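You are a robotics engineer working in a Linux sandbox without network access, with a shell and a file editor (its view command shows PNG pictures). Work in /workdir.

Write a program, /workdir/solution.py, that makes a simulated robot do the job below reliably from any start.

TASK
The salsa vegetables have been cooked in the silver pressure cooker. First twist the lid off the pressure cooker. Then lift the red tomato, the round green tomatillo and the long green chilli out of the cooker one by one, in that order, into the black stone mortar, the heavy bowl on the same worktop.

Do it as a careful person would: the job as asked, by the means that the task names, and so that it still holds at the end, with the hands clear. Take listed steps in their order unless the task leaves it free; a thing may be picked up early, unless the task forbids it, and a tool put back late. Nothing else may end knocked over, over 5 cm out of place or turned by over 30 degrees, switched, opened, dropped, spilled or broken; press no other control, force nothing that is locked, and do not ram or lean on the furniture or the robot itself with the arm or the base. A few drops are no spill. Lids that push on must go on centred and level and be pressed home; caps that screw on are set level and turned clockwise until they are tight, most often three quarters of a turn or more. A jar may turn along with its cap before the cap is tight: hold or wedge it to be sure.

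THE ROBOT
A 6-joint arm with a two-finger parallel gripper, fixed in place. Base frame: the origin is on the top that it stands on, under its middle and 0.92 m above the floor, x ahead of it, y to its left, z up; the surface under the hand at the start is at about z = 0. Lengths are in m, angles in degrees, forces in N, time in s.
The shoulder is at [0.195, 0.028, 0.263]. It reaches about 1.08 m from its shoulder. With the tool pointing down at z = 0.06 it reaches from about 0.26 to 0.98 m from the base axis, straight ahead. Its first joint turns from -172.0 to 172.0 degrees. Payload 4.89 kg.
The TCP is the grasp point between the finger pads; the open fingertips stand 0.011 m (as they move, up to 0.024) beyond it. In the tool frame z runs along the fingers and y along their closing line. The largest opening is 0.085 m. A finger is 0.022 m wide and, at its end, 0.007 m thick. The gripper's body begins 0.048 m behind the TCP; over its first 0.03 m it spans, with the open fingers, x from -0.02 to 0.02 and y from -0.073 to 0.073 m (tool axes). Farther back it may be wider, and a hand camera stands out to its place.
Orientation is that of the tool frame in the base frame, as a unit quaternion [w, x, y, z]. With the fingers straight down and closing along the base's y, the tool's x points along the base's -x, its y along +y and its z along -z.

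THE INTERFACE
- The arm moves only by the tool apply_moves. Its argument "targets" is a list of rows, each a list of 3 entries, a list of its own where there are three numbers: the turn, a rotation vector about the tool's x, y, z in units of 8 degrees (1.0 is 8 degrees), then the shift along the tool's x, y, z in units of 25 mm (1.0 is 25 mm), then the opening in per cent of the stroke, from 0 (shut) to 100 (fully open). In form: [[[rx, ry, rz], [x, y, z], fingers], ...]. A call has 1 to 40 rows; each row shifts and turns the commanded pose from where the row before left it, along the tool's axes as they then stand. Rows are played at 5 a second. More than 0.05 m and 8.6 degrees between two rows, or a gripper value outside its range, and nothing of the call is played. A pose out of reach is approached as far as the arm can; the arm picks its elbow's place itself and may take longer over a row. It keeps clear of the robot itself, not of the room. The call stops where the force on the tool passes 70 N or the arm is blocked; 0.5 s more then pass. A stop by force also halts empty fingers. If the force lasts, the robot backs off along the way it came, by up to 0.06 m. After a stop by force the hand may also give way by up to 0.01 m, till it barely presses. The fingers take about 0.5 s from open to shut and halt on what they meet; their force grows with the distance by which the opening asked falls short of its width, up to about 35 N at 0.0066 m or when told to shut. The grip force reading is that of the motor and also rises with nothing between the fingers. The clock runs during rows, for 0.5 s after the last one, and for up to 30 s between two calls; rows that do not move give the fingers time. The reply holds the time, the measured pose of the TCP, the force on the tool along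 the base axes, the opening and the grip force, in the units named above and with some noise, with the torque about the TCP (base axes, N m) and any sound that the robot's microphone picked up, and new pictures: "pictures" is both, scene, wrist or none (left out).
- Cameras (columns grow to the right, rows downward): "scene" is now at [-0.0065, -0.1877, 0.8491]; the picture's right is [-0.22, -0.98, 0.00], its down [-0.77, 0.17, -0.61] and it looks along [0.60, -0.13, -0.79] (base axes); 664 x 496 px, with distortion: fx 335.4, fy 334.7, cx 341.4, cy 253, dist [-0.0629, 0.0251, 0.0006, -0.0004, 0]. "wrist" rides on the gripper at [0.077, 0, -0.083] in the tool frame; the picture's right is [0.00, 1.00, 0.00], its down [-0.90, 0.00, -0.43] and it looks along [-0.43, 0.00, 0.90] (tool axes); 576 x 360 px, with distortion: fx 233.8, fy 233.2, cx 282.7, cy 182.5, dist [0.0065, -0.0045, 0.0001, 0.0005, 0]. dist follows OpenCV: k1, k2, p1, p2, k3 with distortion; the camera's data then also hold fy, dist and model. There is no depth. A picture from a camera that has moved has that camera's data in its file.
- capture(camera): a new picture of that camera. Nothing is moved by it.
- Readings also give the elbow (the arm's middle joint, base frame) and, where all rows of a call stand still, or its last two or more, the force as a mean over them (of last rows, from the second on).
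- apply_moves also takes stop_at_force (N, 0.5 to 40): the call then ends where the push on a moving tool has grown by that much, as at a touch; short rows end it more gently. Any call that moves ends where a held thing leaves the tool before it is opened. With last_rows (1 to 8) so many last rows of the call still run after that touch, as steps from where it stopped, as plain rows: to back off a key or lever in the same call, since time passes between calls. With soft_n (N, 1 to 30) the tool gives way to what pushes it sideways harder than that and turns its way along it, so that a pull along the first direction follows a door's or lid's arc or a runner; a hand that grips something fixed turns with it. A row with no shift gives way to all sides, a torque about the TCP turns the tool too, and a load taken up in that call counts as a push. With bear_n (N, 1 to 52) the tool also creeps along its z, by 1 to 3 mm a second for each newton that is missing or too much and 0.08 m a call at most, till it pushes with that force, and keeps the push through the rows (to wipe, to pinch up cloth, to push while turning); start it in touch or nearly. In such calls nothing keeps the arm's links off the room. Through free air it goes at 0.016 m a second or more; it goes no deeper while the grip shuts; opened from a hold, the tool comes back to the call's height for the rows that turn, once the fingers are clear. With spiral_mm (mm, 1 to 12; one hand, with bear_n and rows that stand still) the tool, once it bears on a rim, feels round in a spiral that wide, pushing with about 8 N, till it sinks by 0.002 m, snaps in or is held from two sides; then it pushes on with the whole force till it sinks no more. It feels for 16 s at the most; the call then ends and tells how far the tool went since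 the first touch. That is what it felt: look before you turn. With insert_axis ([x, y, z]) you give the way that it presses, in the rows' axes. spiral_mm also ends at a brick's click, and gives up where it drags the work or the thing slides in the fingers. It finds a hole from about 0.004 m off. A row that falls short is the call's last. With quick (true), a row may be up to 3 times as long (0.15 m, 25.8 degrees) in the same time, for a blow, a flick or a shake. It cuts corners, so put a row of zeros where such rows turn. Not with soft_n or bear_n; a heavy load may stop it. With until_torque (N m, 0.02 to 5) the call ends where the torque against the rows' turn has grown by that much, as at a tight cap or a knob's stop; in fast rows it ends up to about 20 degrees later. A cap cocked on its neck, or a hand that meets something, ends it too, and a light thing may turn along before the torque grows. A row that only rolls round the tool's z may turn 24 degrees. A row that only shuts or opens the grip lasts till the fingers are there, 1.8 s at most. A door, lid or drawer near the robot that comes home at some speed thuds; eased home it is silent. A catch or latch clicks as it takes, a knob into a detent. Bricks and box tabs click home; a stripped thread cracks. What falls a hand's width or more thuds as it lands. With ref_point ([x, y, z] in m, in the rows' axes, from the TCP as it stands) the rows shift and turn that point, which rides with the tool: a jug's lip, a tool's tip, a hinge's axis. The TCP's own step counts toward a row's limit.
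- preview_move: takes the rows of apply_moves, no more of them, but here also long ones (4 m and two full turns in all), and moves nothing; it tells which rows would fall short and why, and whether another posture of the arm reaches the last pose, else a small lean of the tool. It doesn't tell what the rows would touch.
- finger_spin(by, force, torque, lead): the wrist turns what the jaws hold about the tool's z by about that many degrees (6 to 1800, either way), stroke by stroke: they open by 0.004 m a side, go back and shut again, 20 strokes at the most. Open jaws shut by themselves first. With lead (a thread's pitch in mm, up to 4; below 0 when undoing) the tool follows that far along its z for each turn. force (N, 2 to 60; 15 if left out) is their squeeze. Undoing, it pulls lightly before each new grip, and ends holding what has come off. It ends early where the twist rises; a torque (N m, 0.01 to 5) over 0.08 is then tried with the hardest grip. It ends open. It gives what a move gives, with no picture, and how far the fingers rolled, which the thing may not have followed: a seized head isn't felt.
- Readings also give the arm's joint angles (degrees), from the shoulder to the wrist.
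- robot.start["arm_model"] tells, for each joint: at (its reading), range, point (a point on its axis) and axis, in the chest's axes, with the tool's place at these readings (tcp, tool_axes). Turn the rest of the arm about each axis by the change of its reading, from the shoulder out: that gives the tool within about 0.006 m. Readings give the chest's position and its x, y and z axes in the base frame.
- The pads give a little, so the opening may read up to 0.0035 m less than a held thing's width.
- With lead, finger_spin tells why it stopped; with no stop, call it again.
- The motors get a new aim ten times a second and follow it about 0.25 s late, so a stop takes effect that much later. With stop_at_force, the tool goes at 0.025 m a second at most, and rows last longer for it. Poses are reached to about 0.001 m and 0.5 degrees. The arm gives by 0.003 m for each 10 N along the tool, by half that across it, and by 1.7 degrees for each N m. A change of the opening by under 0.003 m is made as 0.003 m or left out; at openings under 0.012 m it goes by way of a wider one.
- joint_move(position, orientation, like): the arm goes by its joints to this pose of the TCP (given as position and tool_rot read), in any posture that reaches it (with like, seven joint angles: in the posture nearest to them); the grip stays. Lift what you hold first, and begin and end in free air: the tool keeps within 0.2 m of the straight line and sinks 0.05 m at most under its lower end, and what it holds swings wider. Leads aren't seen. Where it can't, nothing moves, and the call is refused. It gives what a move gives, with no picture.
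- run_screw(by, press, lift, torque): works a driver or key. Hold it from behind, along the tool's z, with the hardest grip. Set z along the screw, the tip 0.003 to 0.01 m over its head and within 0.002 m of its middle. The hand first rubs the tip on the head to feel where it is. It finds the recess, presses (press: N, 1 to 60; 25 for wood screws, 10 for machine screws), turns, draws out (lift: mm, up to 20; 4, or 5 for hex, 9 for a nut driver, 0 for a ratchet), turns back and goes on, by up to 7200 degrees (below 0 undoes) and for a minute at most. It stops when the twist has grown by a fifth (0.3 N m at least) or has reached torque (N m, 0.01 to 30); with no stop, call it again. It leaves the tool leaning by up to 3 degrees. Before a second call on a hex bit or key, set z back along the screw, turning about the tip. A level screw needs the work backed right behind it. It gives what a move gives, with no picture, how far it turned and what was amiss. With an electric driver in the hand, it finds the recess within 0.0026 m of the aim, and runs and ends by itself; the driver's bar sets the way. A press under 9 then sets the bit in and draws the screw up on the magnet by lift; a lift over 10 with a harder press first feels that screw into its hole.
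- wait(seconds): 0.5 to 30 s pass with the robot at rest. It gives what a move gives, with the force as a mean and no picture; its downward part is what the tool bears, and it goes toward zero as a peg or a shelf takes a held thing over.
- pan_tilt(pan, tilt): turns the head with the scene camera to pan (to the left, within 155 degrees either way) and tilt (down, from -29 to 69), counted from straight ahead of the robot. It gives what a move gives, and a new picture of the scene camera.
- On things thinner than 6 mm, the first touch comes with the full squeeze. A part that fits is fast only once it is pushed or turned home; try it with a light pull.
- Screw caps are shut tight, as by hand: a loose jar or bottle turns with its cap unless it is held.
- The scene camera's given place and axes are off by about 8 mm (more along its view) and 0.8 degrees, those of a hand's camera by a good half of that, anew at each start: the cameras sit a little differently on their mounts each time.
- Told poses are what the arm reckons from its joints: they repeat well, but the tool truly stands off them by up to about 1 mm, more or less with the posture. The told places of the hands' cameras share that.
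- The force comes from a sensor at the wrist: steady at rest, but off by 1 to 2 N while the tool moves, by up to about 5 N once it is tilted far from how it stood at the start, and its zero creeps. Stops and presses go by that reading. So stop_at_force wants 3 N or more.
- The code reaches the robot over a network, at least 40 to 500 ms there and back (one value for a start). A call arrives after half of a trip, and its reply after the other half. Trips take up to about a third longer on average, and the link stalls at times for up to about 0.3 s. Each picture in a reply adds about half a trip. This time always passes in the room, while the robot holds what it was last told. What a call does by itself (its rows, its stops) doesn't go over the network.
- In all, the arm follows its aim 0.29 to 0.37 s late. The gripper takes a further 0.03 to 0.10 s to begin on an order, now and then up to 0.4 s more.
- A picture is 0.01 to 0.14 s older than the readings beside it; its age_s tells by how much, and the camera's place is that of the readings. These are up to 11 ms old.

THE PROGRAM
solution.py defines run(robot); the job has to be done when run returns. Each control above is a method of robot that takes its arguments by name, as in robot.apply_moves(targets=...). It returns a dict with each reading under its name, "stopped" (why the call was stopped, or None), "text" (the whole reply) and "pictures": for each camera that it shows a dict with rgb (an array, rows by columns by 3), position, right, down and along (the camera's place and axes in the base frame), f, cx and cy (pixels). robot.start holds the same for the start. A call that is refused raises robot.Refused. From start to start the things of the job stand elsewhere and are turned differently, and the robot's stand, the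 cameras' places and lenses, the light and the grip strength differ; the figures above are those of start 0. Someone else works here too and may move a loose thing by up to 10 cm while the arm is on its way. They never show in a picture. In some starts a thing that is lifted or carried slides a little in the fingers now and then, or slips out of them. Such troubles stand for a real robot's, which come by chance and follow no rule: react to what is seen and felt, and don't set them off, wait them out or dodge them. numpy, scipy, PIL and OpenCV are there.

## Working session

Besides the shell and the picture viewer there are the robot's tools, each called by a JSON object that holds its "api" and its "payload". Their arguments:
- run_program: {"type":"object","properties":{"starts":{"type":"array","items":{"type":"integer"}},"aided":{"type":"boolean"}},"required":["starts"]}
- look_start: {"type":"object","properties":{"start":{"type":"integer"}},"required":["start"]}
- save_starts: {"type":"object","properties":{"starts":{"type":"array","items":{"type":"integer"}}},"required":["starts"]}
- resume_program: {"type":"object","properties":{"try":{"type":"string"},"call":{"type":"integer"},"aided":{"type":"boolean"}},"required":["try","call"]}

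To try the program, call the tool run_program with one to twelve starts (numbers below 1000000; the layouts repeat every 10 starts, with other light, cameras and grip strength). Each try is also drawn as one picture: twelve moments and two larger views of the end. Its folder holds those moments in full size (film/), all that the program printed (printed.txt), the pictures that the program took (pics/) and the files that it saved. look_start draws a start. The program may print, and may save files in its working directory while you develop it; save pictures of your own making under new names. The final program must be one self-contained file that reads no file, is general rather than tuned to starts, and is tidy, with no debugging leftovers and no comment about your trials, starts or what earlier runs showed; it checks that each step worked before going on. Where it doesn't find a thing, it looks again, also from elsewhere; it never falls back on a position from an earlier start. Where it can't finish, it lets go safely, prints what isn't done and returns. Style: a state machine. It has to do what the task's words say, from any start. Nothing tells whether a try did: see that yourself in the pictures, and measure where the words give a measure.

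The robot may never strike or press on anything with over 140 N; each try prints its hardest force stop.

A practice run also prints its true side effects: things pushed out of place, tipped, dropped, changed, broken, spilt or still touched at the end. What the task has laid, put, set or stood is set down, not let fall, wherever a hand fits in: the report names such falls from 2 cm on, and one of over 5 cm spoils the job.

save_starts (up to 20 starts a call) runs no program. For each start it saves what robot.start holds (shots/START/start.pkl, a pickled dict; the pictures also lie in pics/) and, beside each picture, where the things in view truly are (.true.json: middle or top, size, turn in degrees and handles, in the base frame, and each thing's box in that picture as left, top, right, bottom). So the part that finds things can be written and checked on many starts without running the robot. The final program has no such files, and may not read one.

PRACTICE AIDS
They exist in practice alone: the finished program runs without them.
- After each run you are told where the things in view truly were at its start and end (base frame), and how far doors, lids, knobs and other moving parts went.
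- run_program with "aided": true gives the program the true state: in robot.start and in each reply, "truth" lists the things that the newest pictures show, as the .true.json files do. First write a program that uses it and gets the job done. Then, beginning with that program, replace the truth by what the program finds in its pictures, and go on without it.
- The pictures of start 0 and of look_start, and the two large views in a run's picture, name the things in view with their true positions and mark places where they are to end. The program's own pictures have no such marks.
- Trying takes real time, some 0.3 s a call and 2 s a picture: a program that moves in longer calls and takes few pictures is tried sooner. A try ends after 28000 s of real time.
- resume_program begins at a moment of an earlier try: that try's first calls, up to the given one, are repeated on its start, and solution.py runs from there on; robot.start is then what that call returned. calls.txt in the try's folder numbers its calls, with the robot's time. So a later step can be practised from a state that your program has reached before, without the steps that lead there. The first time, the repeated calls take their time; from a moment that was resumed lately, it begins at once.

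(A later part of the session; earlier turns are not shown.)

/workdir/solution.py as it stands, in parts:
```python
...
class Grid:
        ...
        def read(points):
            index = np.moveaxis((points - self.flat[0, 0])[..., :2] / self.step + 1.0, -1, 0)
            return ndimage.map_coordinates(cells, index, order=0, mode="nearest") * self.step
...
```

```bash
cd /workdir; cat src/20_eye.py src/30_find.py
```

```text
# ---------------------------------------------------------------- the hand camera

class Picture:
    """One picture of the hand camera, seen through the calibrated mount."""

    def __init__(self, data, arm, mount):
        self.rgb = np.ascontiguousarray(data["rgb"])
        self.told_at = np.array(data["position"], float)
        self.told_axes = np.array([data["right"], data["down"], data["along"]], float).T
        self.matrix = np.array([[data["f"], 0.0, data["cx"]],
                                [0.0, data.get("fy", data["f"]), data["cy"]], [0.0, 0.0, 1.0]])
        self.dist = np.array(data.get("dist", np.zeros(5)), float)
        self.hand = [arm.position + part @ arm.rot.T
                     for part in finger_parts(min(arm.width, STROKE))]
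        self.colour = np.log(cv2.GaussianBlur(self.rgb.astype(np.float32), (0, 0), 0.7) + 6.0)
        self.grey = self.colour.mean(axis=2)
        self.set_mount(mount)

    def camera(self, mount):
        return (self.told_at + self.told_axes @ mount[:3],
                self.told_axes @ Rotation.from_rotvec(mount[3:]).as_matrix())

    def set_mount(self, mount):
        self.at, self.axes = self.camera(mount)
        self.clear = np.ones(self.grey.shape, np.float32)
        for part in self.hand:
            self.hide(part)

    def hide(self, solid, margin=3):
        """From now on, disregard what a convex solid covers and so many pixels round it."""
        outline = cv2.convexHull(self.project(solid).round().astype(np.int32))
        cv2.fillConvexPoly(self.clear, outline, 0.0)
        cv2.polylines(self.clear, [outline], True, 0.0, 2 * margin)

    def project(self, points):
        local = (points - self.at) @ self.axes
        depth = np.maximum(local[..., 2], 1e-3)
        x, y = np.clip(local[..., 0] / depth, -2, 2), np.clip(local[..., 1] / depth, -2, 2)
        k1, k2, p1, p2, k3 = self.dist
        r2 = x * x + y * y
        scale = 1.0 + r2 * (k1 + r2 * (k2 + r2 * k3))
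        bent = np.stack([x * scale + 2 * p1 * x * y + p2 * (r2 + 2 * x * x),
                         y * scale + 2 * p2 * x * y + p1 * (r2 + 2 * y * y)], axis=-1)
        return bent * self.matrix.diagonal()[:2] + self.matrix[:2, 2]

    def rays(self, pixels):
        """Directions in the camera's own axes."""
        flat = cv2.undistortPoints(np.asarray(pixels, float).reshape(-1, 1, 2),
                                   self.matrix, self.dist).reshape(-1, 2)
        return np.c_[flat, np.ones(len(flat))]

    def sample(self, image, points):
        """The image's values at a 2-D array of points in space; NaN where they are not seen."""
        pixels = self.project(points).astype(np.float32)
        values = cv2.remap(image, pixels, None, cv2.INTER_LINEAR)
        values[cv2.remap(self.clear, pixels, None, cv2.INTER_LINEAR) < 0.99] = np.nan
        return values

    def ring_colour(self, centre, z, inner, outer):
        """The median logarithms of red, green and blue over a level ring."""
        spokes = heading(np.arange(0.0, 360.0, 6.0))[:, None]
        points = centre + z * UP + spokes * np.linspace(inner, outer, 8)[:, None]
        values = self.sample(self.colour, points).reshape(-1, 3)
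        values = values[np.isfinite(values[:, 0])]
        return np.median(values, axis=0) if len(values) > 60 else np.full(3, np.nan)


def hit_level(origin, directions, z):
    return origin + directions * ((z - origin[2]) / directions[..., 2])[..., None]


def calibrate(pictures):
    """The camera's true mount, from the worktop's grain as seen in several pictures.

    Returns a shift and a rotation vector in one array, or None with too few matches.
    """
    sift = cv2.SIFT_create(2000, contrastThreshold=0.015, enable_precise_upscale=True)
    features = []
    for picture in pictures:
        keys, descriptors = sift.detectAndCompute(cv2.cvtColor(picture.rgb, cv2.COLOR_RGB2GRAY),
                                                  picture.clear.astype(np.uint8))
        if len(keys) > 50:
            features.append((picture, picture.rays([k.pt for k in keys]), descriptors))

    def misfit(mount, first, rays, second, other_rays):
        (at, axes), (other_at, other_axes) = first.camera(mount), second.camera(mount)
        local = (hit_level(at, rays @ axes.T, 0.0) - other_at) @ other_axes
        return (local[:, :2] / local[:, 2:] - other_rays[:, :2]) * second.matrix[0, 0]

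    pairs = []
    for (first, rays, marks), (second, other_rays, other_marks) in combinations(features, 2):
        found = cv2.BFMatcher().knnMatch(marks, other_marks, k=2)
        match = np.array([(a.queryIdx, a.trainIdx) for a, b in found
                          if a.distance < 0.8 * b.distance], int).reshape(-1, 2)
        a, b = rays[match[:, 0]], other_rays[match[:, 1]]
        near = np.linalg.norm(misfit(np.zeros(6), first, a, second, b), axis=1) < 30.0
        if near.sum() >= 30:
            flat = cv2.findHomography(a[near, :2], b[near, :2], cv2.RANSAC, 0.004)[1].ravel() > 0
            if flat.sum() >= 30:
                pairs.append((first, a[near][flat], second, b[near][flat]))
    if len(pairs) < 3:
        return None
    expected = np.array([0.02] * 3 + [0.03] * 3)
    fit = least_squares(
        lambda m: np.concatenate([misfit(m, *pair).ravel() for pair in pairs] + [m / expected]),
        np.zeros(6), loss="soft_l1", f_scale=0.5, x_scale=0.01)
    return fit.x if np.median(np.abs(fit.fun)) < 0.6 else None


class Eye:
    """Carries the hand camera to its viewpoints."""

    def __init__(self, robot, arm):
        self.robot, self.arm = robot, arm
        self.mount = np.zeros(6)

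    def picture(self):
        data = self.robot.capture(camera="wrist")["pictures"]["wrist"]
        return Picture(data, self.arm, self.mount)

    def look(self, target, height, yaw, aslant=0.0):
        """A picture with `target` clear of the fingers.

        The camera stands `aslant` behind the target as seen along `yaw`, or as near as it reaches.
        """
        self.arm.rise(TRAVEL_Z)
        self.arm.grip = 100.0
        for back in np.arange(aslant, 0.31, 0.03):
            pitch = 12.0 - np.degrees(np.arctan2(back, height - 0.1))
            for facing, away in ((yaw, yaw), (bearing(target), bearing(target))):
                rot = hand_down(facing, pitch)
                position = level(target, height) - back * heading(away) - rot @ CAMERA_AT
                if self.arm.reaches(position, rot):
                    self.arm.move(position, rot)
                    return self.picture()
        raise Setback("a viewpoint is out of reach")


# ---------------------------------------------------------------- finding things

class Grid:
    """A square of level sample points; axis 0 runs along x and axis 1 along y."""

    def __init__(self, centre, half, step):
        self.step = step
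        ticks = np.arange(-round(half / step), round(half / step) + 1) * step
        self.flat = np.stack(np.meshgrid(centre[0] + ticks, centre[1] + ticks, [0.0],
                                         indexing="ij"), axis=-1)[:, :, 0]

    def at(self, z):
        return self.flat + z * UP

    def margin(self, mask):
        """A function that tells how far inside the `mask` points lie, below zero outside it."""
        mask = np.pad(mask, 1)
        cells = ndimage.distance_transform_edt(mask) - ndimage.distance_transform_edt(~mask)

        def read(points):
            index = np.moveaxis((points - self.flat[0, 0])[..., :2] / self.step + 1.0, -1, 0)
            return ndimage.map_coordinates(cells, index, order=0, mode="nearest") * self.step
        return read


def mean_seen(values, axis=None, least=1):
    """The mean without the NaNs; NaN where fewer than `least` values are left."""
    count = np.isfinite(values).sum(axis=axis)
    return np.where(count >= least, np.nansum(values, axis=axis) / np.maximum(count, 1), np.nan)


def hue_and_depth(colour):
    """The hue and the depth of colours given as logarithms of red, green and blue."""
    red, green, blue = np.moveaxis(colour, -1, 0)
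    warm, leafy = (red - blue) * np.sqrt(0.75), green - (red + blue) / 2
    return np.degrees(np.arctan2(warm, leafy)), np.hypot(warm, leafy)


def colourless(colour):
    """Whether a colour could be a grey, whatever the cast of the light and the camera."""
    return hue_and_depth(colour)[1] < 0.65


def edge_field(colour, stretch=1.0):
    """Edges as complex numbers: at most 1 in size, at twice the angle of the colour's slope."""
    along_rows, along_columns = np.gradient(colour, axis=(0, 1))
    edges = np.nan_to_num(((along_rows + 1j * along_columns) ** 2).sum(axis=2)) * stretch ** 2
    return edges / (np.abs(edges) + 0.05 ** 2)


def circle_score(picture, grid, radius, z):
    """For each grid point, how well the edges round it follow a level circle (at most 1).

    Edges along the circle count for it and edges across it against, so that grain cancels out.
    """
    cells_per_pixel = (picture.at[2] - z) / picture.matrix[0, 0] / grid.step
    edges = edge_field(picture.sample(picture.colour, grid.at(z)), cells_per_pixel)
    size = int((radius + 0.007) / grid.step) + 1
    x, y = np.mgrid[-size:size + 1, -size:size + 1] * grid.step
    ring = np.exp(-0.5 * ((np.hypot(x, y) - radius) / 0.002) ** 2)
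    ring = ring / ring.sum() * np.exp(2j * np.arctan2(y, x))
    return sum(cv2.filter2D(part(edges), -1, part(ring), borderType=cv2.BORDER_CONSTANT)
               for part in (np.real, np.imag))


def find_circle(picture, radius, z, least, looks_right, others):
    """The centre of the clearest level circle that `looks_right` and is none of the `others`."""
    coarse = Grid(picture.at, 0.55, 0.0025)
    score = circle_score(picture, coarse, radius, z)
    peaks = ((score == ndimage.maximum_filter(score, 25)) & (score > least)
             & (apart(coarse.flat, BASE) < REACH))
    for other in others:
        if other is not None:
            peaks &= apart(coarse.flat, other) > 0.16
    for guess in coarse.flat[peaks][np.argsort(-score[peaks])]:
        if looks_right(guess):
            fine = Grid(guess, radius + 0.015, 0.001)
            near = apart(fine.flat, guess) < 0.006
            return fine.flat[near][np.argmax(circle_score(picture, fine, radius, z)[near])]
    return None


def find_lid(picture, mortar):
    """The lid where it sits on the pot: a colourless disc with a dark knob in its middle."""
    def looks_right(centre):
        knob = picture.ring_colour(centre, KNOB_TOP - 0.008, 0.0, 0.009)
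        dome = picture.ring_colour(centre, LID_EDGE + 0.015, 0.035, 0.090)
        return dome.mean() - knob.mean() > 0.45 and colourless(dome)
    return find_circle(picture, LID_RADIUS, LID_EDGE, 0.3, looks_right, [mortar])


def find_open_pot(picture, mortar):
    """The thin rim of the open pot, round a mostly colourless inside."""
    def looks_right(centre):
        return colourless(picture.ring_colour(centre, POT_RIM, 0.03, 0.09))
    return find_circle(picture, POT_RADIUS - 0.0025, POT_RIM, 0.5, looks_right, [mortar])


def find_cooker(picture, mortar):
    pot = find_open_pot(picture, mortar)
    return find_lid(picture, mortar) if pot is None else pot


def stone_colour(picture, mortar):
    return picture.ring_colour(mortar, MORTAR_RIM, 0.070, 0.096)


def find_mortar(picture, cooker, least=0.45):
    """A colourless disc that is darker than the worktop round it and is not the cooker."""
    def looks_right(centre):
        stone = stone_colour(picture, centre)
        around = picture.ring_colour(centre, MORTAR_RIM, 0.115, 0.170)
        return 0.1 < around.mean() - stone.mean() < 0.9 and colourless(stone)
    return find_circle(picture, MORTAR_RADIUS, MORTAR_RIM - 0.005, least, looks_right,
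                       [cooker, find_open_pot(picture, None)])


def find_handle(pictures, centre, angles, first, last, lean=np.zeros(3)):
    """The angle and the contrast of the darkest bar that points away from `centre`."""
    def strip(picture, offsets):
        points = (heading(angles)[:, None, None] * np.arange(first, last, 0.003)[:, None, None]
                  + heading(angles + 90.0)[:, None, None] * offsets[:, None]) @ turn(lean).T
        values = picture.sample(picture.grey, centre + points.reshape(len(angles), -1, 3))
        return mean_seen(values, axis=1, least=values.shape[1] // 6)

    beside = HANDLE_WIDTH / 2 + np.array([0.002, 0.004, 0.006, 0.008])
    upon = np.linspace(-0.45, 0.45, 11) * HANDLE_WIDTH
    contrast = np.mean([np.nan_to_num(strip(picture, np.r_[-beside, beside]) - strip(picture, upon))
                        for picture in pictures], axis=0)
    return float(angles[np.argmax(contrast)]), float(contrast.max())


def find_handles(picture, centre):
    """The directions of the lid's handle and of the pot's, which may be hidden under it."""
    upper, lower = level(centre, LID_HANDLE_Z), level(centre, POT_HANDLE_Z)
    rough, contrast = find_handle([picture], upper, np.arange(-180.0, 180.0), 0.068, 0.107)
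    if contrast < 0.4:
        raise Setback("the lid's handle is not to be seen")
    lid, _ = find_handle([picture], upper, rough + np.arange(-4.0, 4.0, 0.2), 0.068, 0.24)
    bar = box(0.06, HANDLE_END, HANDLE_WIDTH / 2, -HANDLE_THICKNESS / 2, HANDLE_THICKNESS / 2)
    picture.hide(upper + bar @ turn(lid * UP).T, margin=1)
    pot, contrast = find_handle([picture], lower, lid - np.arange(0.0, 80.0, 0.2), 0.14, 0.24)
    return lid, pot if contrast > 0.5 else lid


def dark_spots(pictures, near, count):
    """The places in space round `near` at which all pictures best show a dark, knob-sized spot."""
    grid = Grid(near, 0.28, 0.004)
    space = np.array([grid.at(z) for z in np.arange(0.035, 0.21, 0.004)])
    darkness = np.inf
    for picture in pictures:
        spots = (ndimage.gaussian_filter(picture.grey, 14.0)
                 - ndimage.gaussian_filter(picture.grey, 4.0))
        darkness = np.minimum(darkness, np.nan_to_num([picture.sample(spots, s) for s in space]))
    peaks = darkness == ndimage.maximum_filter(darkness, 9)
    return space[peaks][np.argsort(-darkness[peaks])[:count]]


def find_fallen_lid(pictures, near):
    """The top of the knob and the hand's orientation over it, however the lid lies face up.

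    Each dark spot is tried as the knob, with the rim at every lean. The lid is where the rim
    follows edges, the knob stands on a bright dome and a dark handle points away from it.
    """
    def rings(knob, leans, radius, z):
        ring = radius * heading(np.arange(0.0, 360.0, 6.0)) + (z - KNOB_MIDDLE) * UP
        return knob + ring @ turn(leans).transpose(0, 2, 1)

    def rim_score(knob, leans):
        rims, along = rings(knob, leans, LID_RADIUS, LID_EDGE - 0.003), []
        for picture, edges in zip(pictures, fields):
            course = np.angle(np.gradient(picture.project(rims), axis=1) @ [1j, 1.0])
            along.append(-(picture.sample(edges, rims) @ [1.0, 1j] * np.exp(-2j * course)).real)
        return np.nan_to_num(along).mean(axis=(0, 2))

    def dome_contrast(picture, knob, lean):
        dome, top = (np.nan_to_num(picture.sample(picture.grey, rings(knob, lean[None], *ring)))
                     for ring in ((0.045, LID_EDGE + 0.015), (0.008, KNOB_MIDDLE)))
        return np.clip(np.percentile(dome, 20) - np.median(top), -0.5, 0.8)

    fields = [ndimage.gaussian_filter(edge_field(picture.colour), 1.2) for picture in pictures]
    fields = [np.dstack([edges.real, edges.imag]).astype(np.float32) for edges in fields]
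    leans = Grid(np.zeros(3), 80.0, 4.0).flat.reshape(-1, 3)
    leans = leans[np.linalg.norm(leans, axis=1) < 82.0]
    best, pose = 1.25, None
    for spot in dark_spots(pictures, near, 20):
        guess = np.r_[1000.0 * spot, leans[np.argmax(rim_score(spot, leans)), :2]]
        fit = minimize(lambda x: -rim_score(x[:3] / 1000.0, level(x[3:])[None])[0], guess,
                       method="Nelder-Mead",
                       options={"initial_simplex": guess + 3.0 * np.eye(6, 5, -1), "xatol": 0.3})
        knob, lean = fit.x[:3] / 1000.0, level(fit.x[3:])
        axis = turn(lean) @ UP
        angle, bar = find_handle(pictures, knob + (LID_HANDLE_Z - KNOB_MIDDLE) * axis,
                                 np.arange(-180.0, 180.0, 2.0), 0.068, 0.18, lean)
        dome = np.mean([dome_contrast(picture, knob, lean) for picture in pictures])
        score = bar + dome - fit.fun
        if score > best:
            best = score
            pose = knob + (KNOB_TOP - KNOB_MIDDLE) * axis, turn(lean) @ hand_down(angle)
    return pose


def find_pieces(picture, white, centre, radius, floor):
    """The vegetables on a round patch at the height `floor`, as a dict by their kind."""
    grid = Grid(centre, radius, 0.001 if radius < 0.15 else 0.002)
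    pieces = {}
    for kind in VEGETABLES:
        points = grid.at(floor + kind.height / 2)
        hue, depth = hue_and_depth(np.nan_to_num(picture.sample(picture.colour, points) - white))
        mask = ((hue > kind.hues[0]) & (hue < kind.hues[1]) & (depth > 0.25)
                & (apart(hit_level(picture.at, points - picture.at, floor), centre) < radius))
        mask = ndimage.binary_fill_holes(mask)
        brush = cv2.getStructuringElement(cv2.MORPH_ELLIPSE,
                                          (int(0.2 * kind.width / grid.step) * 2 + 1,) * 2)
        labels, count = ndimage.label(ndimage.binary_opening(mask, brush))
        least_misfit = 0.45
        for label in range(1, count + 1):
            blob = points[labels == label]
            spread, axes = np.linalg.eigh(np.cov(blob[:, :2].T))
            misfit = np.abs(np.log(4.0 * np.sqrt(spread) / [kind.width, kind.length])).max()
            if misfit < least_misfit:
                least_misfit, angle, middle = misfit, bearing(axes[:, 1]), blob.mean(axis=0)
                along = (blob - middle) @ heading(angle)
                middle += (along.min() + along.max()) / 2 * heading(angle)
                pieces[kind] = Piece(kind, middle, angle)
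    return pieces


def bare_worktop(grid, picture, others):
    """Where `picture` shows the worktop's colour, and the same grain as one of the `others`."""
    def smooth(values, size):
        return ndimage.gaussian_filter(values, size / grid.step)

    def grain(source):
        grey = source.sample(source.grey, grid.flat)
        seen = np.isfinite(grey)
        grey = np.where(seen, grey, mean_seen(grey))
        return (smooth(grey, 0.003) - smooth(grey, 0.010)) * seen

    own = grain(picture)
    alike = np.zeros(own.shape, bool)
    for other in map(grain, others):
        energy = (smooth(own * own, 0.012) + 2e-4) * (smooth(other * other, 0.012) + 2e-4)
        alike |= smooth(own * other, 0.012) > 0.55 * np.sqrt(energy)
    if not alike.any():
        return alike
    colour = picture.sample(picture.colour, grid.flat)
    tint = hue_and_depth(colour - np.nanmedian(colour[alike], axis=0))[1]
    return alike & (smooth(np.nan_to_num(tint, nan=1.0), 0.004) < 0.35)
```

```bash
cd /workdir; cat src/40_plan.py; ./mk.sh final; python -m pyflakes solution.py 2>&1 | head; python - <<'E'
import ast,re
s=open('solution.py').read()
t=ast.parse(s)
names=set()
for n in ast.walk(t):
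    if isinstance(n,(ast.FunctionDef,ast.ClassDef)): names.add(n.name)
for n in t.body:
    if isinstance(n,ast.Assign):
        for x in ast.walk(n.targets[0]):
            if isinstance(x,ast.Name): names.add(x.id)
    if isinstance(n,(ast.Import,ast.ImportFrom)):
        for a in n.names: names.add(a.asname or a.name)
for n in ast.walk(t):
    if isinstance(n,ast.Attribute) and isinstance(n.ctx,ast.Store): names.add(n.attr)
print([n for n in sorted(names) if len(re.findall(r'\b'+n+r'\b',s))<2])
print(max(map(len,s.splitlines())), len(s.splitlines()))
print([w for w in ('truth','open(','pickle','imwrite','trace','TODO') if w in s])
E
```

```text
# ---------------------------------------------------------------- planning

LEANS = np.array([(pitch, roll) for pitch in range(-40, 41, 5) for roll in range(-24, 25, 3)])
LEANED_HANDS = np.array([hand_down(0.0, pitch, roll) for pitch, roll in LEANS])


@dataclass
class Grasp:
    position: np.ndarray
    rot: np.ndarray
    opening: float
    span: float
    merit: float


@dataclass
class Load:
    """A vegetable in the fingers: its middle in the tool frame, and how it is turned."""
    kind: Kind
    middle: np.ndarray
    by_ends: bool

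    @property
    def spine(self):
        """Points along its axis in the tool frame."""
        axis = heading(90.0 * self.by_ends) * (self.kind.length - self.kind.width)
        return self.middle + np.outer([-0.5, 0.0, 0.5], axis)

    @property
    def outline(self):
        half = self.kind.width / 2
        return (self.spine[:, None] + box(-half, half, half, -half, half) * 0.8).reshape(-1, 3)

    def tcp_height(self, floor):
        return floor + self.kind.height / 2 + self.middle[2]


def plan_grasp(arm, kind, pieces, floor, obstacles, failed):
    """The grasp that best combines room for the hand, a deep hold and little lean, or None.

    Poses like those that have `failed` before are avoided.
    """
    piece, options = pieces[kind], []
    obstacles = obstacles + [other.obstacle for other in pieces.values() if other is not piece]
    if kind.length == kind.width:
        ways = [(skew, kind.width, 0.0) for skew in range(0, 180, 15)]
    else:
        ways = [(skew, kind.width + 0.00025 * abs(skew), 0.0001 * abs(skew))
                for skew in (-30, -15, 0, 15, 30)]
        if kind.length + 0.012 < STROKE:
            # Its ends give more softly than its sides, so they are less easily hurt.
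            ways = [(skew, span, drawback + 0.005) for skew, span, drawback in ways]
            ways.append((90, kind.length, 0.002))
    for skew, span, drawback in ways:
        opening = min(1.15 * span + 0.010, STROKE)
        points, closed = (hand_points(width) @ LEANED_HANDS.transpose(0, 2, 1)
                          for width in (opening, span * (1.0 - kind.bite)))
        lowest = piece.centre[2] + np.hstack([points, closed])[..., 2].min(axis=1)
        back = np.maximum((floor + 0.0005 - lowest) / -LEANED_HANDS[:, 2, 2],
                          fingertip_reach(span) - 0.014)
        shallow = np.maximum(0.010 - (fingertip_reach(span) - back), 0.0)
        for yaw in (piece.angle + skew, piece.angle + skew + 180.0):
            spin = turn(yaw * UP)
            rots = spin @ LEANED_HANDS
            positions = piece.centre - back[:, None] * rots[:, :, 2]
            room = clearance(positions[:, None] + points @ spin.T, obstacles)
            merit = (np.minimum(room, 0.007) - 0.5 * shallow - drawback
                     - 0.00005 * np.abs(LEANS).sum(axis=1))
            for position, rot in failed:
                angle = Rotation.from_matrix(rot.T @ rots).magnitude()
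                merit -= 0.006 * np.exp(-(angle / 0.4) ** 2) * (apart(positions, position) < 0.03)
            options += [Grasp(positions[i], rots[i], opening, span, merit[i])
                        for i in np.flatnonzero(room > -0.004)]
    for grasp in sorted(options, key=lambda option: -option.merit)[:600]:
        if all(arm.reaches(level(grasp.position, z), grasp.rot)
               for z in (grasp.position[2], CARRY_Z)):
            return grasp
    return None


def plan_rake(arm, piece, cooker, opening):
    """Two poses astride a piece: with the outer finger by the pot's wall, and near its middle.

    The hand leans inwards at first, for its body is wider than its fingers.
    """
    outwards = bearing(piece.centre - cooker)

    def pose(side, roll, radius):
        rot = hand_down(outwards + 90.0 * side, 10.0, roll * side)
        fingertip = rot @ [0.0, -side * (opening / 2 + 0.007), fingertip_reach(opening)]
        return level(cooker + radius * heading(outwards) - fingertip,
                     POT_FLOOR + 0.003 - (hand_points(opening) @ rot[2]).min()), rot

    for side in (1.0, -1.0):
        poses = pose(side, 28.0, POT_WALL[0][0] - 0.010), pose(side, 16.0, 0.042 + opening / 2)
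        if all(arm.reaches(level(position, z), rot)
               for position, rot in poses for z in (position[2], CARRY_Z)):
            return poses
    raise Setback(f"the {piece.kind.name} is out of reach")


def plan_set_down(arm, load, mortar, others, failed):
    """The pose nearest to the load's berth in which it gets low into the mortar untouched.

    Tall things may stand beyond the mortar, so the hand may jut out over the rim only on the
    robot's side. Spots that have `failed` before are avoided.
    """
    away = bearing(mortar)

    def beyond(points):
        return np.maximum(MORTAR_WALL[-1][0] + 0.004 - apart(points, mortar),
                          (mortar - points) @ heading(away) - 0.02)

    obstacles = [vessel(mortar, MORTAR_WALL), beyond] + [other.obstacle for other in others]
    spots = Grid(mortar, 0.048, 0.005).flat
    spots = spots[apart(spots, mortar) < 0.048]
    berth = mortar + turn(away * UP) @ level(load.kind.berth)
    dislike = apart(spots, berth) + sum(0.1 * (apart(spots, spot) < 0.015) for spot, _ in failed)
    hand = hand_points(min(arm.width + 0.010, STROKE))
    rots = [rot for rot in map(hand_down, away + np.arange(-80.0, 81.0, 10.0))
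            if all(arm.reaches(level(mortar, z), rot) for z in (MORTAR_FLOOR, CARRY_Z))]
    if not rots:
        raise Setback("the mortar is out of reach")
    least, pose = np.inf, None
    for height in np.arange(0.003, 0.05, 0.005):
        for rot in rots:
            hopeful = dislike + height < least
            tcps = spots[hopeful, None] + (load.tcp_height(MORTAR_FLOOR) + height) * UP
            room = np.minimum(clearance(tcps + load.spine @ rot.T, obstacles) - load.kind.width / 2,
                              clearance(tcps + hand @ rot.T, obstacles))
            cost = dislike[hopeful] + height + np.interp(room, [-0.1, 0.0, 0.004], [2, 0.004, 0])
            if cost.min(initial=np.inf) < least:
                least, pose = cost.min(), (tcps[np.argmin(cost), 0], rot)
    return pose


def plan_lid_rooms(arm, grid, bare, passable, cooker, direction):
    """Up to three places for the lid, as (place, handle direction), nearby and roomy ones first.

    The lid must land on `bare` worktop and cross only what is `passable` on its way.
    """
    def margin(inside, spots, angle):
        bar = spots[:, None] + np.outer(np.linspace(LID_RADIUS, HANDLE_END, 6), heading(angle))
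        return np.minimum(inside(spots) - LID_RADIUS, inside(bar).min(axis=1) - HANDLE_WIDTH / 2)

    landing, crossing = grid.margin(bare), grid.margin(passable)
    spots = grid.flat[::4, ::4].reshape(-1, 3)
    spots = spots[(landing(spots) > LID_RADIUS)
                  & (apart(spots, cooker) > POT_RADIUS + LID_RADIUS + 0.05)]
    options, rooms = [], []
    for swing in range(-90, 91, 15):
        spare = np.min([margin(landing, spots, direction + swing)]
                       + [margin(crossing, cooker + k * (spots - cooker), direction + k * swing)
                          for k in np.arange(0.2, 1.0, 0.1)], axis=0)
        cost = apart(spots, cooker) + 0.001 * abs(swing) - 3.0 * np.minimum(spare, 0.06)
        options += [(cost[i], spots[i], direction + swing) for i in np.flatnonzero(spare > 0.025)]
    for _, spot, angle in sorted(options, key=lambda option: option[0]):
        if (len(rooms) < 3 and all(apart(spot, other) > 0.07 for other, _ in rooms)
                and all(arm.reaches(level(spot, z), hand_down(angle)) for z in (0.04, TRAVEL_Z))):
            rooms.append((spot, angle))
    return rooms


def plan_route(grid, bare, start, goal):
    """Two corners that keep a load over bare worktop in case it falls, and this side of `goal`."""
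    def cost(first, last):
        points = np.linspace(*np.broadcast_arrays(first, last), 24)
        risk = np.clip(1.0 - inside(points) / 0.06, 0.0, 1.0) + (apart(points, BASE) < 0.32)
        return np.linalg.norm(last - first, axis=-1) * (0.1 + risk.mean(axis=0))

    inside = grid.margin(bare)
    spots = grid.flat[::10, ::10].reshape(-1, 3)
    spots = spots[(inside(spots) > 0.03) & (apart(spots, BASE) < apart(goal, BASE) - 0.2)]
    if len(spots) == 0:
        return []
    total = cost(start, spots)[:, None] + cost(spots[:, None], spots) + cost(spots, goal)
    return spots[list(np.unravel_index(np.argmin(total), total.shape))]


def pinch_pose(cooker, pot_handle, gap, roll, back=0.0):
    """The hand astride both handles, which stand `gap` apart, and leaning by `roll`."""
    angle = pot_handle + 0.6 * gap
    rot = hand_down(angle, roll=roll)
    between = cooker + PINCH_RADIUS * heading(angle) + (LID_HANDLE_Z + POT_HANDLE_Z) / 2 * UP
    return between + (0.003 - back) * rot[:, 2], rot


def pinched_gap(roll):
    """The angle between the handles once leaning jaws have lined them up along the fingers."""
    return np.degrees((LID_HANDLE_Z - POT_HANDLE_Z) * np.tan(np.radians(roll)) / PINCH_RADIUS)


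python3.13: No module named pyflakes
[]
100 1420
[]
```

{"api": "run_program", "payload": {"starts": [60,61,62,63,64,65,66,67,68,69,70,71], "aided": false}}

```text
start 60: the program ran to its end; ended at 323 s after 125 calls; force stops 0; side effects: none; picture: runs/102_start60/film.png
truly, at the start (base frame, m): pressure cooker middle [0.534, -0.491, 0.075], turned 45.0 degrees; lava stone mortar middle [0.793, 0.122, 0.05], turned -45.0 degrees; pressure cooker lid middle [0.53, -0.488, 0.178], turned 45.0 degrees
truly, at the end (base frame, m): pressure cooker middle [0.534, -0.491, 0.075], turned 41.0 degrees; plum tomato middle [0.81, 0.126, 0.067], turned -96.0 degrees; lava stone mortar middle [0.793, 0.122, 0.05], turned -45.0 degrees; tomatillo middle [0.764, 0.148, 0.064], turned 57.0 degrees; jalapeno chilli middle [0.765, 0.105, 0.054], turned 145.0 degrees; tortilla press lid middle [0.885, 0.009, 0.143], turned to 112.0 degrees (shut 0.0, open 112.0); serrano chilli middle [0.941, 0.19, 0.008], turned 61.0 degrees; serrano chilli middle [0.965, 0.166, 0.008], turned 53.0 degrees; stone pestle middle [0.629, 0.205, 0.052], turned 45.0 degrees; tongs middle [0.742, -0.056, 0.015], turned 135.0 degrees; tortilla press middle [0.979, -0.088, 0.025], turned 45.0 degrees
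truly, parts that move: tortilla press lid turns from 0 (shut) to 112 (open) degrees: 112 at the start, 112 to 112 on the way, 112 at the end
Done: the lid is off and the tomato, tomatillo and chilli are in the mortar.

start 61: the program ran to its end; ended at 321 s after 131 calls; force stops 0; side effects: none; picture: runs/102_start61/film.png
truly, at the start (base frame, m): pressure cooker middle [0.569, -0.527, 0.075], turned 45.0 degrees; lava stone mortar middle [0.808, 0.083, 0.05], turned 46.0 degrees; pressure cooker lid middle [0.565, -0.523, 0.178], turned 45.0 degrees
truly, at the end (base frame, m): pressure cooker middle [0.569, -0.525, 0.075], turned 40.0 degrees; plum tomato middle [0.827, 0.087, 0.067], turned -78.0 degrees; lava stone mortar middle [0.808, 0.083, 0.05], turned 46.0 degrees; tomatillo middle [0.78, 0.102, 0.064], turned 51.0 degrees; jalapeno chilli middle [0.786, 0.06, 0.054], turned 153.0 degrees; tortilla press lid middle [0.921, -0.026, 0.143], turned to 112.0 degrees (shut 0.0, open 112.0); stone pestle middle [0.665, 0.17, 0.052], turned 45.0 degrees; serrano chilli middle [0.977, 0.155, 0.008], turned 61.0 degrees; serrano chilli middle [1.0, 0.131, 0.008], turned 53.0 degrees; tongs middle [0.777, -0.091, 0.015], turned 135.0 degrees; tortilla press middle [1.014, -0.123, 0.025], turned 45.0 degrees
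truly, parts that move: tortilla press lid turns from 0 (shut) to 112 (open) degrees: 112 at the start, 112 to 112 on the way, 112 at the end
Done: the lid is off and the tomato, tomatillo and chilli are in the mortar.

start 62: the program ran to its end; ended at 853 s after 406 calls; force stops 0; side effects: plum tomato was dropped, not set down; picture: runs/102_start62/film.png
truly, at the start (base frame, m): pressure cooker middle [0.569, -0.527, 0.075], turned 45.0 degrees; lava stone mortar middle [0.838, 0.073, 0.05], turned -43.0 degrees; stone pestle middle [0.665, 0.17, 0.052], turned 45.0 degrees; tortilla press lid middle [0.921, -0.026, 0.143], turned to 112.0 degrees (shut 0.0, open 112.0); tongs middle [0.777, -0.091, 0.015], turned 135.0 degrees
truly, at the end (base frame, m): pressure cooker middle [0.567, -0.525, 0.075], turned 40.0 degrees; plum tomato middle [0.796, 0.085, 0.067], turned -103.0 degrees; lava stone mortar middle [0.838, 0.073, 0.05], turned -43.0 degrees; tomatillo middle [0.851, 0.094, 0.064], turned 148.0 degrees; jalapeno chilli middle [0.817, 0.045, 0.06], turned 164.0 degrees; tortilla press lid middle [0.921, -0.026, 0.143], turned to 112.0 degrees (shut 0.0, open 112.0); serrano chilli middle [0.977, 0.155, 0.008], turned 61.0 degrees; stone pestle middle [0.665, 0.17, 0.052], turned 45.0 degrees; serrano chilli middle [1.0, 0.131, 0.008], turned 53.0 degrees; tongs middle [0.782, -0.102, 0.015], turned 138.0 degrees; tortilla press middle [1.014, -0.123, 0.025], turned 45.0 degrees
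truly, parts that move: tortilla press lid turns from 0 (shut) to 112 (open) degrees: 112 at the start, 112 to 112 on the way, 112 at the end
Setback in 'deliver': the load slipped out of the fingers.
Setback in 'search_worktop': the load slipped out of the fingers.
Setback in 'search_worktop': the hand met something on its way to the tomato.
Setback in 'search_worktop': the hand met something on its way to the tomato.
Setback in 'search_worktop': the load slipped out of the fingers.
Setback in 'search_worktop': the hand met something on its way to the tomato.
Setback in 'search_worktop': the hand met something on its way to the tomato.
Setback in 'search_worktop': the hand met something on its way to the tomato.
Setback in 'search_worktop': the hand met something on its way to the tomato.
Setback in 'search_worktop': the load slipped out of the fingers.
Setback in 'deliver': the load slipped out of the fingers.
Done: the lid is off and the tomato, tomatillo and chilli are in the mortar.

start 63: the program ran to its end; ended at 426 s after 168 calls; force stops 0; side effects: none; picture: runs/102_start63/film.png
truly, at the start (base frame, m): pressure cooker middle [0.534, -0.491, 0.075], turned 45.0 degrees; lava stone mortar middle [0.795, 0.118, 0.05], turned 139.0 degrees; pressure cooker lid middle [0.53, -0.488, 0.178], turned 45.0 degrees
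truly, at the end (base frame, m): pressure cooker middle [0.531, -0.491, 0.075], turned 41.0 degrees; plum tomato middle [0.817, 0.119, 0.067], turned -98.0 degrees; lava stone mortar middle [0.795, 0.118, 0.05], turned 139.0 degrees; tomatillo middle [0.769, 0.14, 0.064], turned 103.0 degrees; jalapeno chilli middle [0.768, 0.103, 0.054], turned 139.0 degrees; tortilla press lid middle [0.885, 0.009, 0.143], turned to 112.0 degrees (shut 0.0, open 112.0); serrano chilli middle [0.941, 0.191, 0.008], turned 61.0 degrees; serrano chilli middle [0.964, 0.167, 0.008], turned 53.0 degrees; stone pestle middle [0.629, 0.205, 0.052], turned 45.0 degrees; tongs middle [0.743, -0.056, 0.015], turned 135.0 degrees; tortilla press middle [0.979, -0.088, 0.025], turned 45.0 degrees
truly, parts that move: tortilla press lid turns from 0 (shut) to 112 (open) degrees: 112 at the start, 112 to 112 on the way, 112 at the end
Setback in 'fetch': the load slipped out of the fingers.
Done: the lid is off and the tomato, tomatillo and chilli are in the mortar.

start 64: the program ran to its end; ended at 307 s after 129 calls; force stops 0; side effects: none; picture: runs/102_start64/film.png
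truly, at the start (base frame, m): pressure cooker middle [0.569, -0.456, 0.075], turned 45.0 degrees; lava stone mortar middle [0.828, 0.152, 0.05], turned 47.0 degrees; pressure cooker lid middle [0.565, -0.452, 0.178], turned 45.0 degrees
truly, at the end (base frame, m): pressure cooker middle [0.569, -0.455, 0.075], turned 40.0 degrees; plum tomato middle [0.843, 0.163, 0.067], turned -92.0 degrees; lava stone mortar middle [0.828, 0.152, 0.05], turned 48.0 degrees; tomatillo middle [0.793, 0.173, 0.064], turned 91.0 degrees; jalapeno chilli middle [0.805, 0.131, 0.054], turned 156.0 degrees; tortilla press lid middle [0.921, 0.044, 0.143], turned to 112.0 degrees (shut 0.0, open 112.0); stone pestle middle [0.665, 0.24, 0.052], turned 45.0 degrees; serrano chilli middle [0.977, 0.226, 0.008], turned 61.0 degrees; serrano chilli middle [1.0, 0.202, 0.008], turned 53.0 degrees; tongs middle [0.777, -0.02, 0.015], turned 135.0 degrees; tortilla press middle [1.014, -0.052, 0.025], turned 45.0 degrees
truly, parts that move: tortilla press lid turns from 0 (shut) to 112 (open) degrees: 112 at the start, 112 to 112 on the way, 112 at the end; flour cupboard drawer slides from 0 (shut) to 390 (open) mm: 0 at the start, 0 to 0 on the way, 0 at the end
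Done: the lid is off and the tomato, tomatillo and chilli are in the mortar.

start 65: the program ran to its end; ended at 310 s after 129 calls; force stops 0; side effects: none; picture: runs/102_start65/film.png
truly, at the start (base frame, m): pressure cooker middle [0.498, -0.456, 0.075], turned 45.0 degrees; lava stone mortar middle [0.757, 0.146, 0.05], turned 144.0 degrees; pressure cooker lid middle [0.495, -0.452, 0.178], turned 45.0 degrees
truly, at the end (base frame, m): pressure cooker middle [0.495, -0.458, 0.075], turned 41.0 degrees; plum tomato middle [0.776, 0.15, 0.067], turned -84.0 degrees; lava stone mortar middle [0.757, 0.146, 0.05], turned 144.0 degrees; tomatillo middle [0.726, 0.165, 0.064], turned 59.0 degrees; jalapeno chilli middle [0.726, 0.127, 0.057], turned 136.0 degrees; tortilla press lid middle [0.85, 0.044, 0.143], turned to 112.0 degrees (shut 0.0, open 112.0); serrano chilli middle [0.906, 0.226, 0.008], turned 61.0 degrees; serrano chilli middle [0.929, 0.202, 0.008], turned 53.0 degrees; stone pestle middle [0.594, 0.24, 0.052], turned 45.0 degrees; tongs middle [0.707, -0.02, 0.015], turned 135.0 degrees; tortilla press middle [0.943, -0.052, 0.025], turned 45.0 degrees
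truly, parts that move: tortilla press lid turns from 0 (shut) to 112 (open) degrees: 112 at the start, 112 to 112 on the way, 112 at the end
Done: the lid is off and the tomato, tomatillo and chilli are in the mortar.

start 66: the program ran to its end; ended at 312 s after 126 calls; force stops 0; side effects: none; picture: runs/102_start66/film.png
truly, at the start (base frame, m): pressure cooker middle [0.498, -0.456, 0.075], turned 45.0 degrees; lava stone mortar middle [0.761, 0.158, 0.05], turned -137.0 degrees; pressure cooker lid middle [0.495, -0.452, 0.178], turned 45.0 degrees; paper towel roll middle [0.875, -0.363, 0.143], turned 45.0 degrees
truly, at the end (base frame, m): pressure cooker middle [0.496, -0.458, 0.075], turned 43.0 degrees; plum tomato middle [0.779, 0.163, 0.067], turned -83.0 degrees; lava stone mortar middle [0.761, 0.158, 0.05], turned -137.0 degrees; tomatillo middle [0.731, 0.179, 0.064], turned 57.0 degrees; jalapeno chilli middle [0.734, 0.138, 0.054], turned 152.0 degrees; tortilla press lid middle [0.85, 0.044, 0.143], turned to 112.0 degrees (shut 0.0, open 112.0); serrano chilli middle [0.906, 0.226, 0.008], turned 61.0 degrees; serrano chilli middle [0.929, 0.202, 0.008], turned 53.0 degrees; stone pestle middle [0.594, 0.24, 0.052], turned 45.0 degrees; tongs middle [0.707, -0.02, 0.015], turned 135.0 degrees; tortilla press middle [0.943, -0.052, 0.025], turned 45.0 degrees
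truly, parts that move: tortilla press lid turns from 0 (shut) to 112 (open) degrees: 112 at the start, 112 to 112 on the way, 112 at the end
Done: the lid is off and the tomato, tomatillo and chilli are in the mortar.

start 67: the program ran to its end; ended at 546 s after 237 calls; force stops 0; side effects: none; picture: runs/102_start67/film.png
truly, at the start (base frame, m): pressure cooker middle [0.534, -0.491, 0.075], turned 45.0 degrees; lava stone mortar middle [0.788, 0.123, 0.05], turned 46.0 degrees; pressure cooker lid middle [0.53, -0.488, 0.178], turned 45.0 degrees
truly, at the end (base frame, m): pressure cooker middle [0.532, -0.492, 0.075], turned 44.0 degrees; plum tomato middle [0.813, 0.129, 0.067], turned 23.0 degrees; lava stone mortar middle [0.788, 0.123, 0.05], turned 46.0 degrees; tomatillo middle [0.763, 0.147, 0.064], turned 59.0 degrees; jalapeno chilli middle [0.754, 0.095, 0.057], turned 122.0 degrees; tortilla press lid middle [0.885, 0.009, 0.143], turned to 112.0 degrees (shut 0.0, open 112.0); serrano chilli middle [0.941, 0.191, 0.008], turned 61.0 degrees; stone pestle middle [0.629, 0.205, 0.052], turned 45.0 degrees; serrano chilli middle [0.964, 0.167, 0.008], turned 53.0 degrees; tongs middle [0.742, -0.056, 0.015], turned 135.0 degrees; tortilla press middle [0.979, -0.088, 0.025], turned 45.0 degrees
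truly, parts that move: tortilla press lid turns from 0 (shut) to 112 (open) degrees: 112 at the start, 112 to 112 on the way, 112 at the end
Setback in 'fetch': the load slipped out of the fingers.
Setback in 'search_worktop': the tomato is not between the fingers.
Setback in 'search_worktop': the tomato is not between the fingers.
Done: the lid is off and the tomato, tomatillo and chilli are in the mortar.

start 68: the program ran to its end; ended at 319 s after 129 calls; force stops 0; side effects: none; picture: runs/102_start68/film.png
truly, at the start (base frame, m): pressure cooker middle [0.569, -0.527, 0.075], turned 45.0 degrees; lava stone mortar middle [0.806, 0.127, 0.05], turned 45.0 degrees; pressure cooker lid middle [0.565, -0.523, 0.178], turned 45.0 degrees
truly, at the end (base frame, m): pressure cooker middle [0.566, -0.531, 0.075], turned 45.0 degrees; plum tomato middle [0.826, 0.126, 0.067], turned -94.0 degrees; lava stone mortar middle [0.806, 0.127, 0.05], turned 45.0 degrees; tomatillo middle [0.781, 0.151, 0.064], turned 48.0 degrees; jalapeno chilli middle [0.777, 0.109, 0.054], turned 137.0 degrees; tortilla press lid middle [0.921, -0.026, 0.143], turned to 112.0 degrees (shut 0.0, open 112.0); stone pestle middle [0.665, 0.17, 0.052], turned 45.0 degrees; serrano chilli middle [0.977, 0.155, 0.008], turned 61.0 degrees; serrano chilli middle [1.0, 0.131, 0.008], turned 53.0 degrees; tongs middle [0.777, -0.091, 0.015], turned 135.0 degrees; clay casserole middle [0.725, 0.357, 0.022], turned 135.0 degrees
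truly, parts that move: tortilla press lid turns from 0 (shut) to 112 (open) degrees: 112 at the start, 112 to 112 on the way, 112 at the end
Done: the lid is off and the tomato, tomatillo and chilli are in the mortar.

start 69: the program ran to its end; ended at 355 s after 129 calls; force stops 0; side effects: none; picture: runs/102_start69/film.png
truly, at the start (base frame, m): pressure cooker middle [0.534, -0.491, 0.075], turned 45.0 degrees; lava stone mortar middle [0.796, 0.107, 0.05], turned -43.0 degrees; stone pestle middle [0.629, 0.205, 0.052], turned 45.0 degrees
truly, at the end (base frame, m): pressure cooker middle [0.533, -0.49, 0.075], turned 42.0 degrees; plum tomato middle [0.816, 0.112, 0.067], turned -78.0 degrees; lava stone mortar middle [0.796, 0.107, 0.05], turned -42.0 degrees; tomatillo middle [0.767, 0.131, 0.064], turned 59.0 degrees; jalapeno chilli middle [0.765, 0.086, 0.057], turned 130.0 degrees; tortilla press lid middle [0.885, 0.009, 0.143], turned to 112.0 degrees (shut 0.0, open 112.0); serrano chilli middle [0.941, 0.19, 0.008], turned 61.0 degrees; serrano chilli middle [0.965, 0.166, 0.008], turned 53.0 degrees; stone pestle middle [0.629, 0.205, 0.052], turned 45.0 degrees; tongs middle [0.742, -0.056, 0.015], turned 135.0 degrees; tortilla press middle [0.979, -0.088, 0.025], turned 45.0 degrees
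truly, parts that move: tortilla press lid turns from 0 (shut) to 112 (open) degrees: 112 at the start, 112 to 112 on the way, 112 at the end
Done: the lid is off and the tomato, tomatillo and chilli are in the mortar.

start 70: the program ran to its end; ended at 365 s after 156 calls; force stops 0; side effects: none; picture: runs/102_start70/film.png
truly, at the start (base frame, m): pressure cooker middle [0.534, -0.491, 0.075], turned 45.0 degrees; lava stone mortar middle [0.793, 0.122, 0.05], turned -45.0 degrees; pressure cooker lid middle [0.53, -0.488, 0.178], turned 45.0 degrees
truly, at the end (base frame, m): pressure cooker middle [0.533, -0.492, 0.075], turned 45.0 degrees; plum tomato middle [0.815, 0.132, 0.067], turned -150.0 degrees; lava stone mortar middle [0.793, 0.122, 0.05], turned -45.0 degrees; tomatillo middle [0.764, 0.148, 0.064], turned 52.0 degrees; jalapeno chilli middle [0.766, 0.106, 0.054], turned 157.0 degrees; tortilla press lid middle [0.885, 0.009, 0.143], turned to 112.0 degrees (shut 0.0, open 112.0); serrano chilli middle [0.941, 0.191, 0.008], turned 61.0 degrees; serrano chilli middle [0.964, 0.167, 0.008], turned 53.0 degrees; stone pestle middle [0.629, 0.205, 0.052], turned 45.0 degrees; tongs middle [0.742, -0.056, 0.015], turned 135.0 degrees; tortilla press middle [0.979, -0.088, 0.025], turned 45.0 degrees
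truly, parts that move: tortilla press lid turns from 0 (shut) to 112 (open) degrees: 112 at the start, 112 to 112 on the way, 112 at the end
Setback in 'deliver': the load slipped out of the fingers.
Done: the lid is off and the tomato, tomatillo and chilli are in the mortar.

start 71: the program ran to its end; ended at 312 s after 127 calls; force stops 0; side effects: none; picture: runs/102_start71/film.png
truly, at the start (base frame, m): pressure cooker middle [0.569, -0.527, 0.075], turned 45.0 degrees; lava stone mortar middle [0.808, 0.083, 0.05], turned 46.0 degrees; pressure cooker lid middle [0.565, -0.523, 0.178], turned 45.0 degrees
truly, at the end (base frame, m): pressure cooker middle [0.568, -0.527, 0.075], turned 44.0 degrees; plum tomato middle [0.828, 0.088, 0.067], turned -85.0 degrees; lava stone mortar middle [0.808, 0.083, 0.05], turned 46.0 degrees; tomatillo middle [0.78, 0.106, 0.064], turned 63.0 degrees; jalapeno chilli middle [0.781, 0.068, 0.054], turned 143.0 degrees; tortilla press lid middle [0.921, -0.026, 0.143], turned to 112.0 degrees (shut 0.0, open 112.0); stone pestle middle [0.665, 0.17, 0.052], turned 45.0 degrees; serrano chilli middle [0.977, 0.155, 0.008], turned 61.0 degrees; serrano chilli middle [1.0, 0.131, 0.008], turned 53.0 degrees; tongs middle [0.777, -0.091, 0.015], turned 135.0 degrees; tortilla press middle [1.014, -0.123, 0.025], turned 45.0 degrees
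truly, parts that move: tortilla press lid turns from 0 (shut) to 112 (open) degrees: 112 at the start, 112 to 112 on the way, 112 at the end
Done: the lid is off and the tomato, tomatillo and chilli are in the mortar.
```

```bash
cd /workdir; ls runs/102_start62 runs/102_start62/film; cat runs/102_start62/printed.txt; wc -l runs/102_start62/calls.txt; ls runs/102_start62/pics | wc -l; cat src/*.py | cmp - solution.py && echo same
```

```text
runs/102_start62:
calls.txt
film
film.png
pics
printed.txt
solution.py

runs/102_start62/film:
00_0s.png
01_31s.png
02_73s.png
03_99s.png
04_150s.png
05_192s.png
06_274s.png
07_350s.png
08_491s.png
09_615s.png
10_799s.png
11_853s.png
Setback in 'deliver': the load slipped out of the fingers.
Setback in 'search_worktop': the load slipped out of the fingers.
Setback in 'search_worktop': the hand met something on its way to the tomato.
Setback in 'search_worktop': the hand met something on its way to the tomato.
Setback in 'search_worktop': the load slipped out of the fingers.
Setback in 'search_worktop': the hand met something on its way to the tomato.
Setback in 'search_worktop': the hand met something on its way to the tomato.
Setback in 'search_worktop': the hand met something on its way to the tomato.
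Setback in 'search_worktop': the hand met something on its way to the tomato.
Setback in 'search_worktop': the load slipped out of the fingers.
Setback in 'deliver': the load slipped out of the fingers.
Done: the lid is off and the tomato, tomatillo and chilli are in the mortar.
406 runs/102_start62/calls.txt
204
same
```

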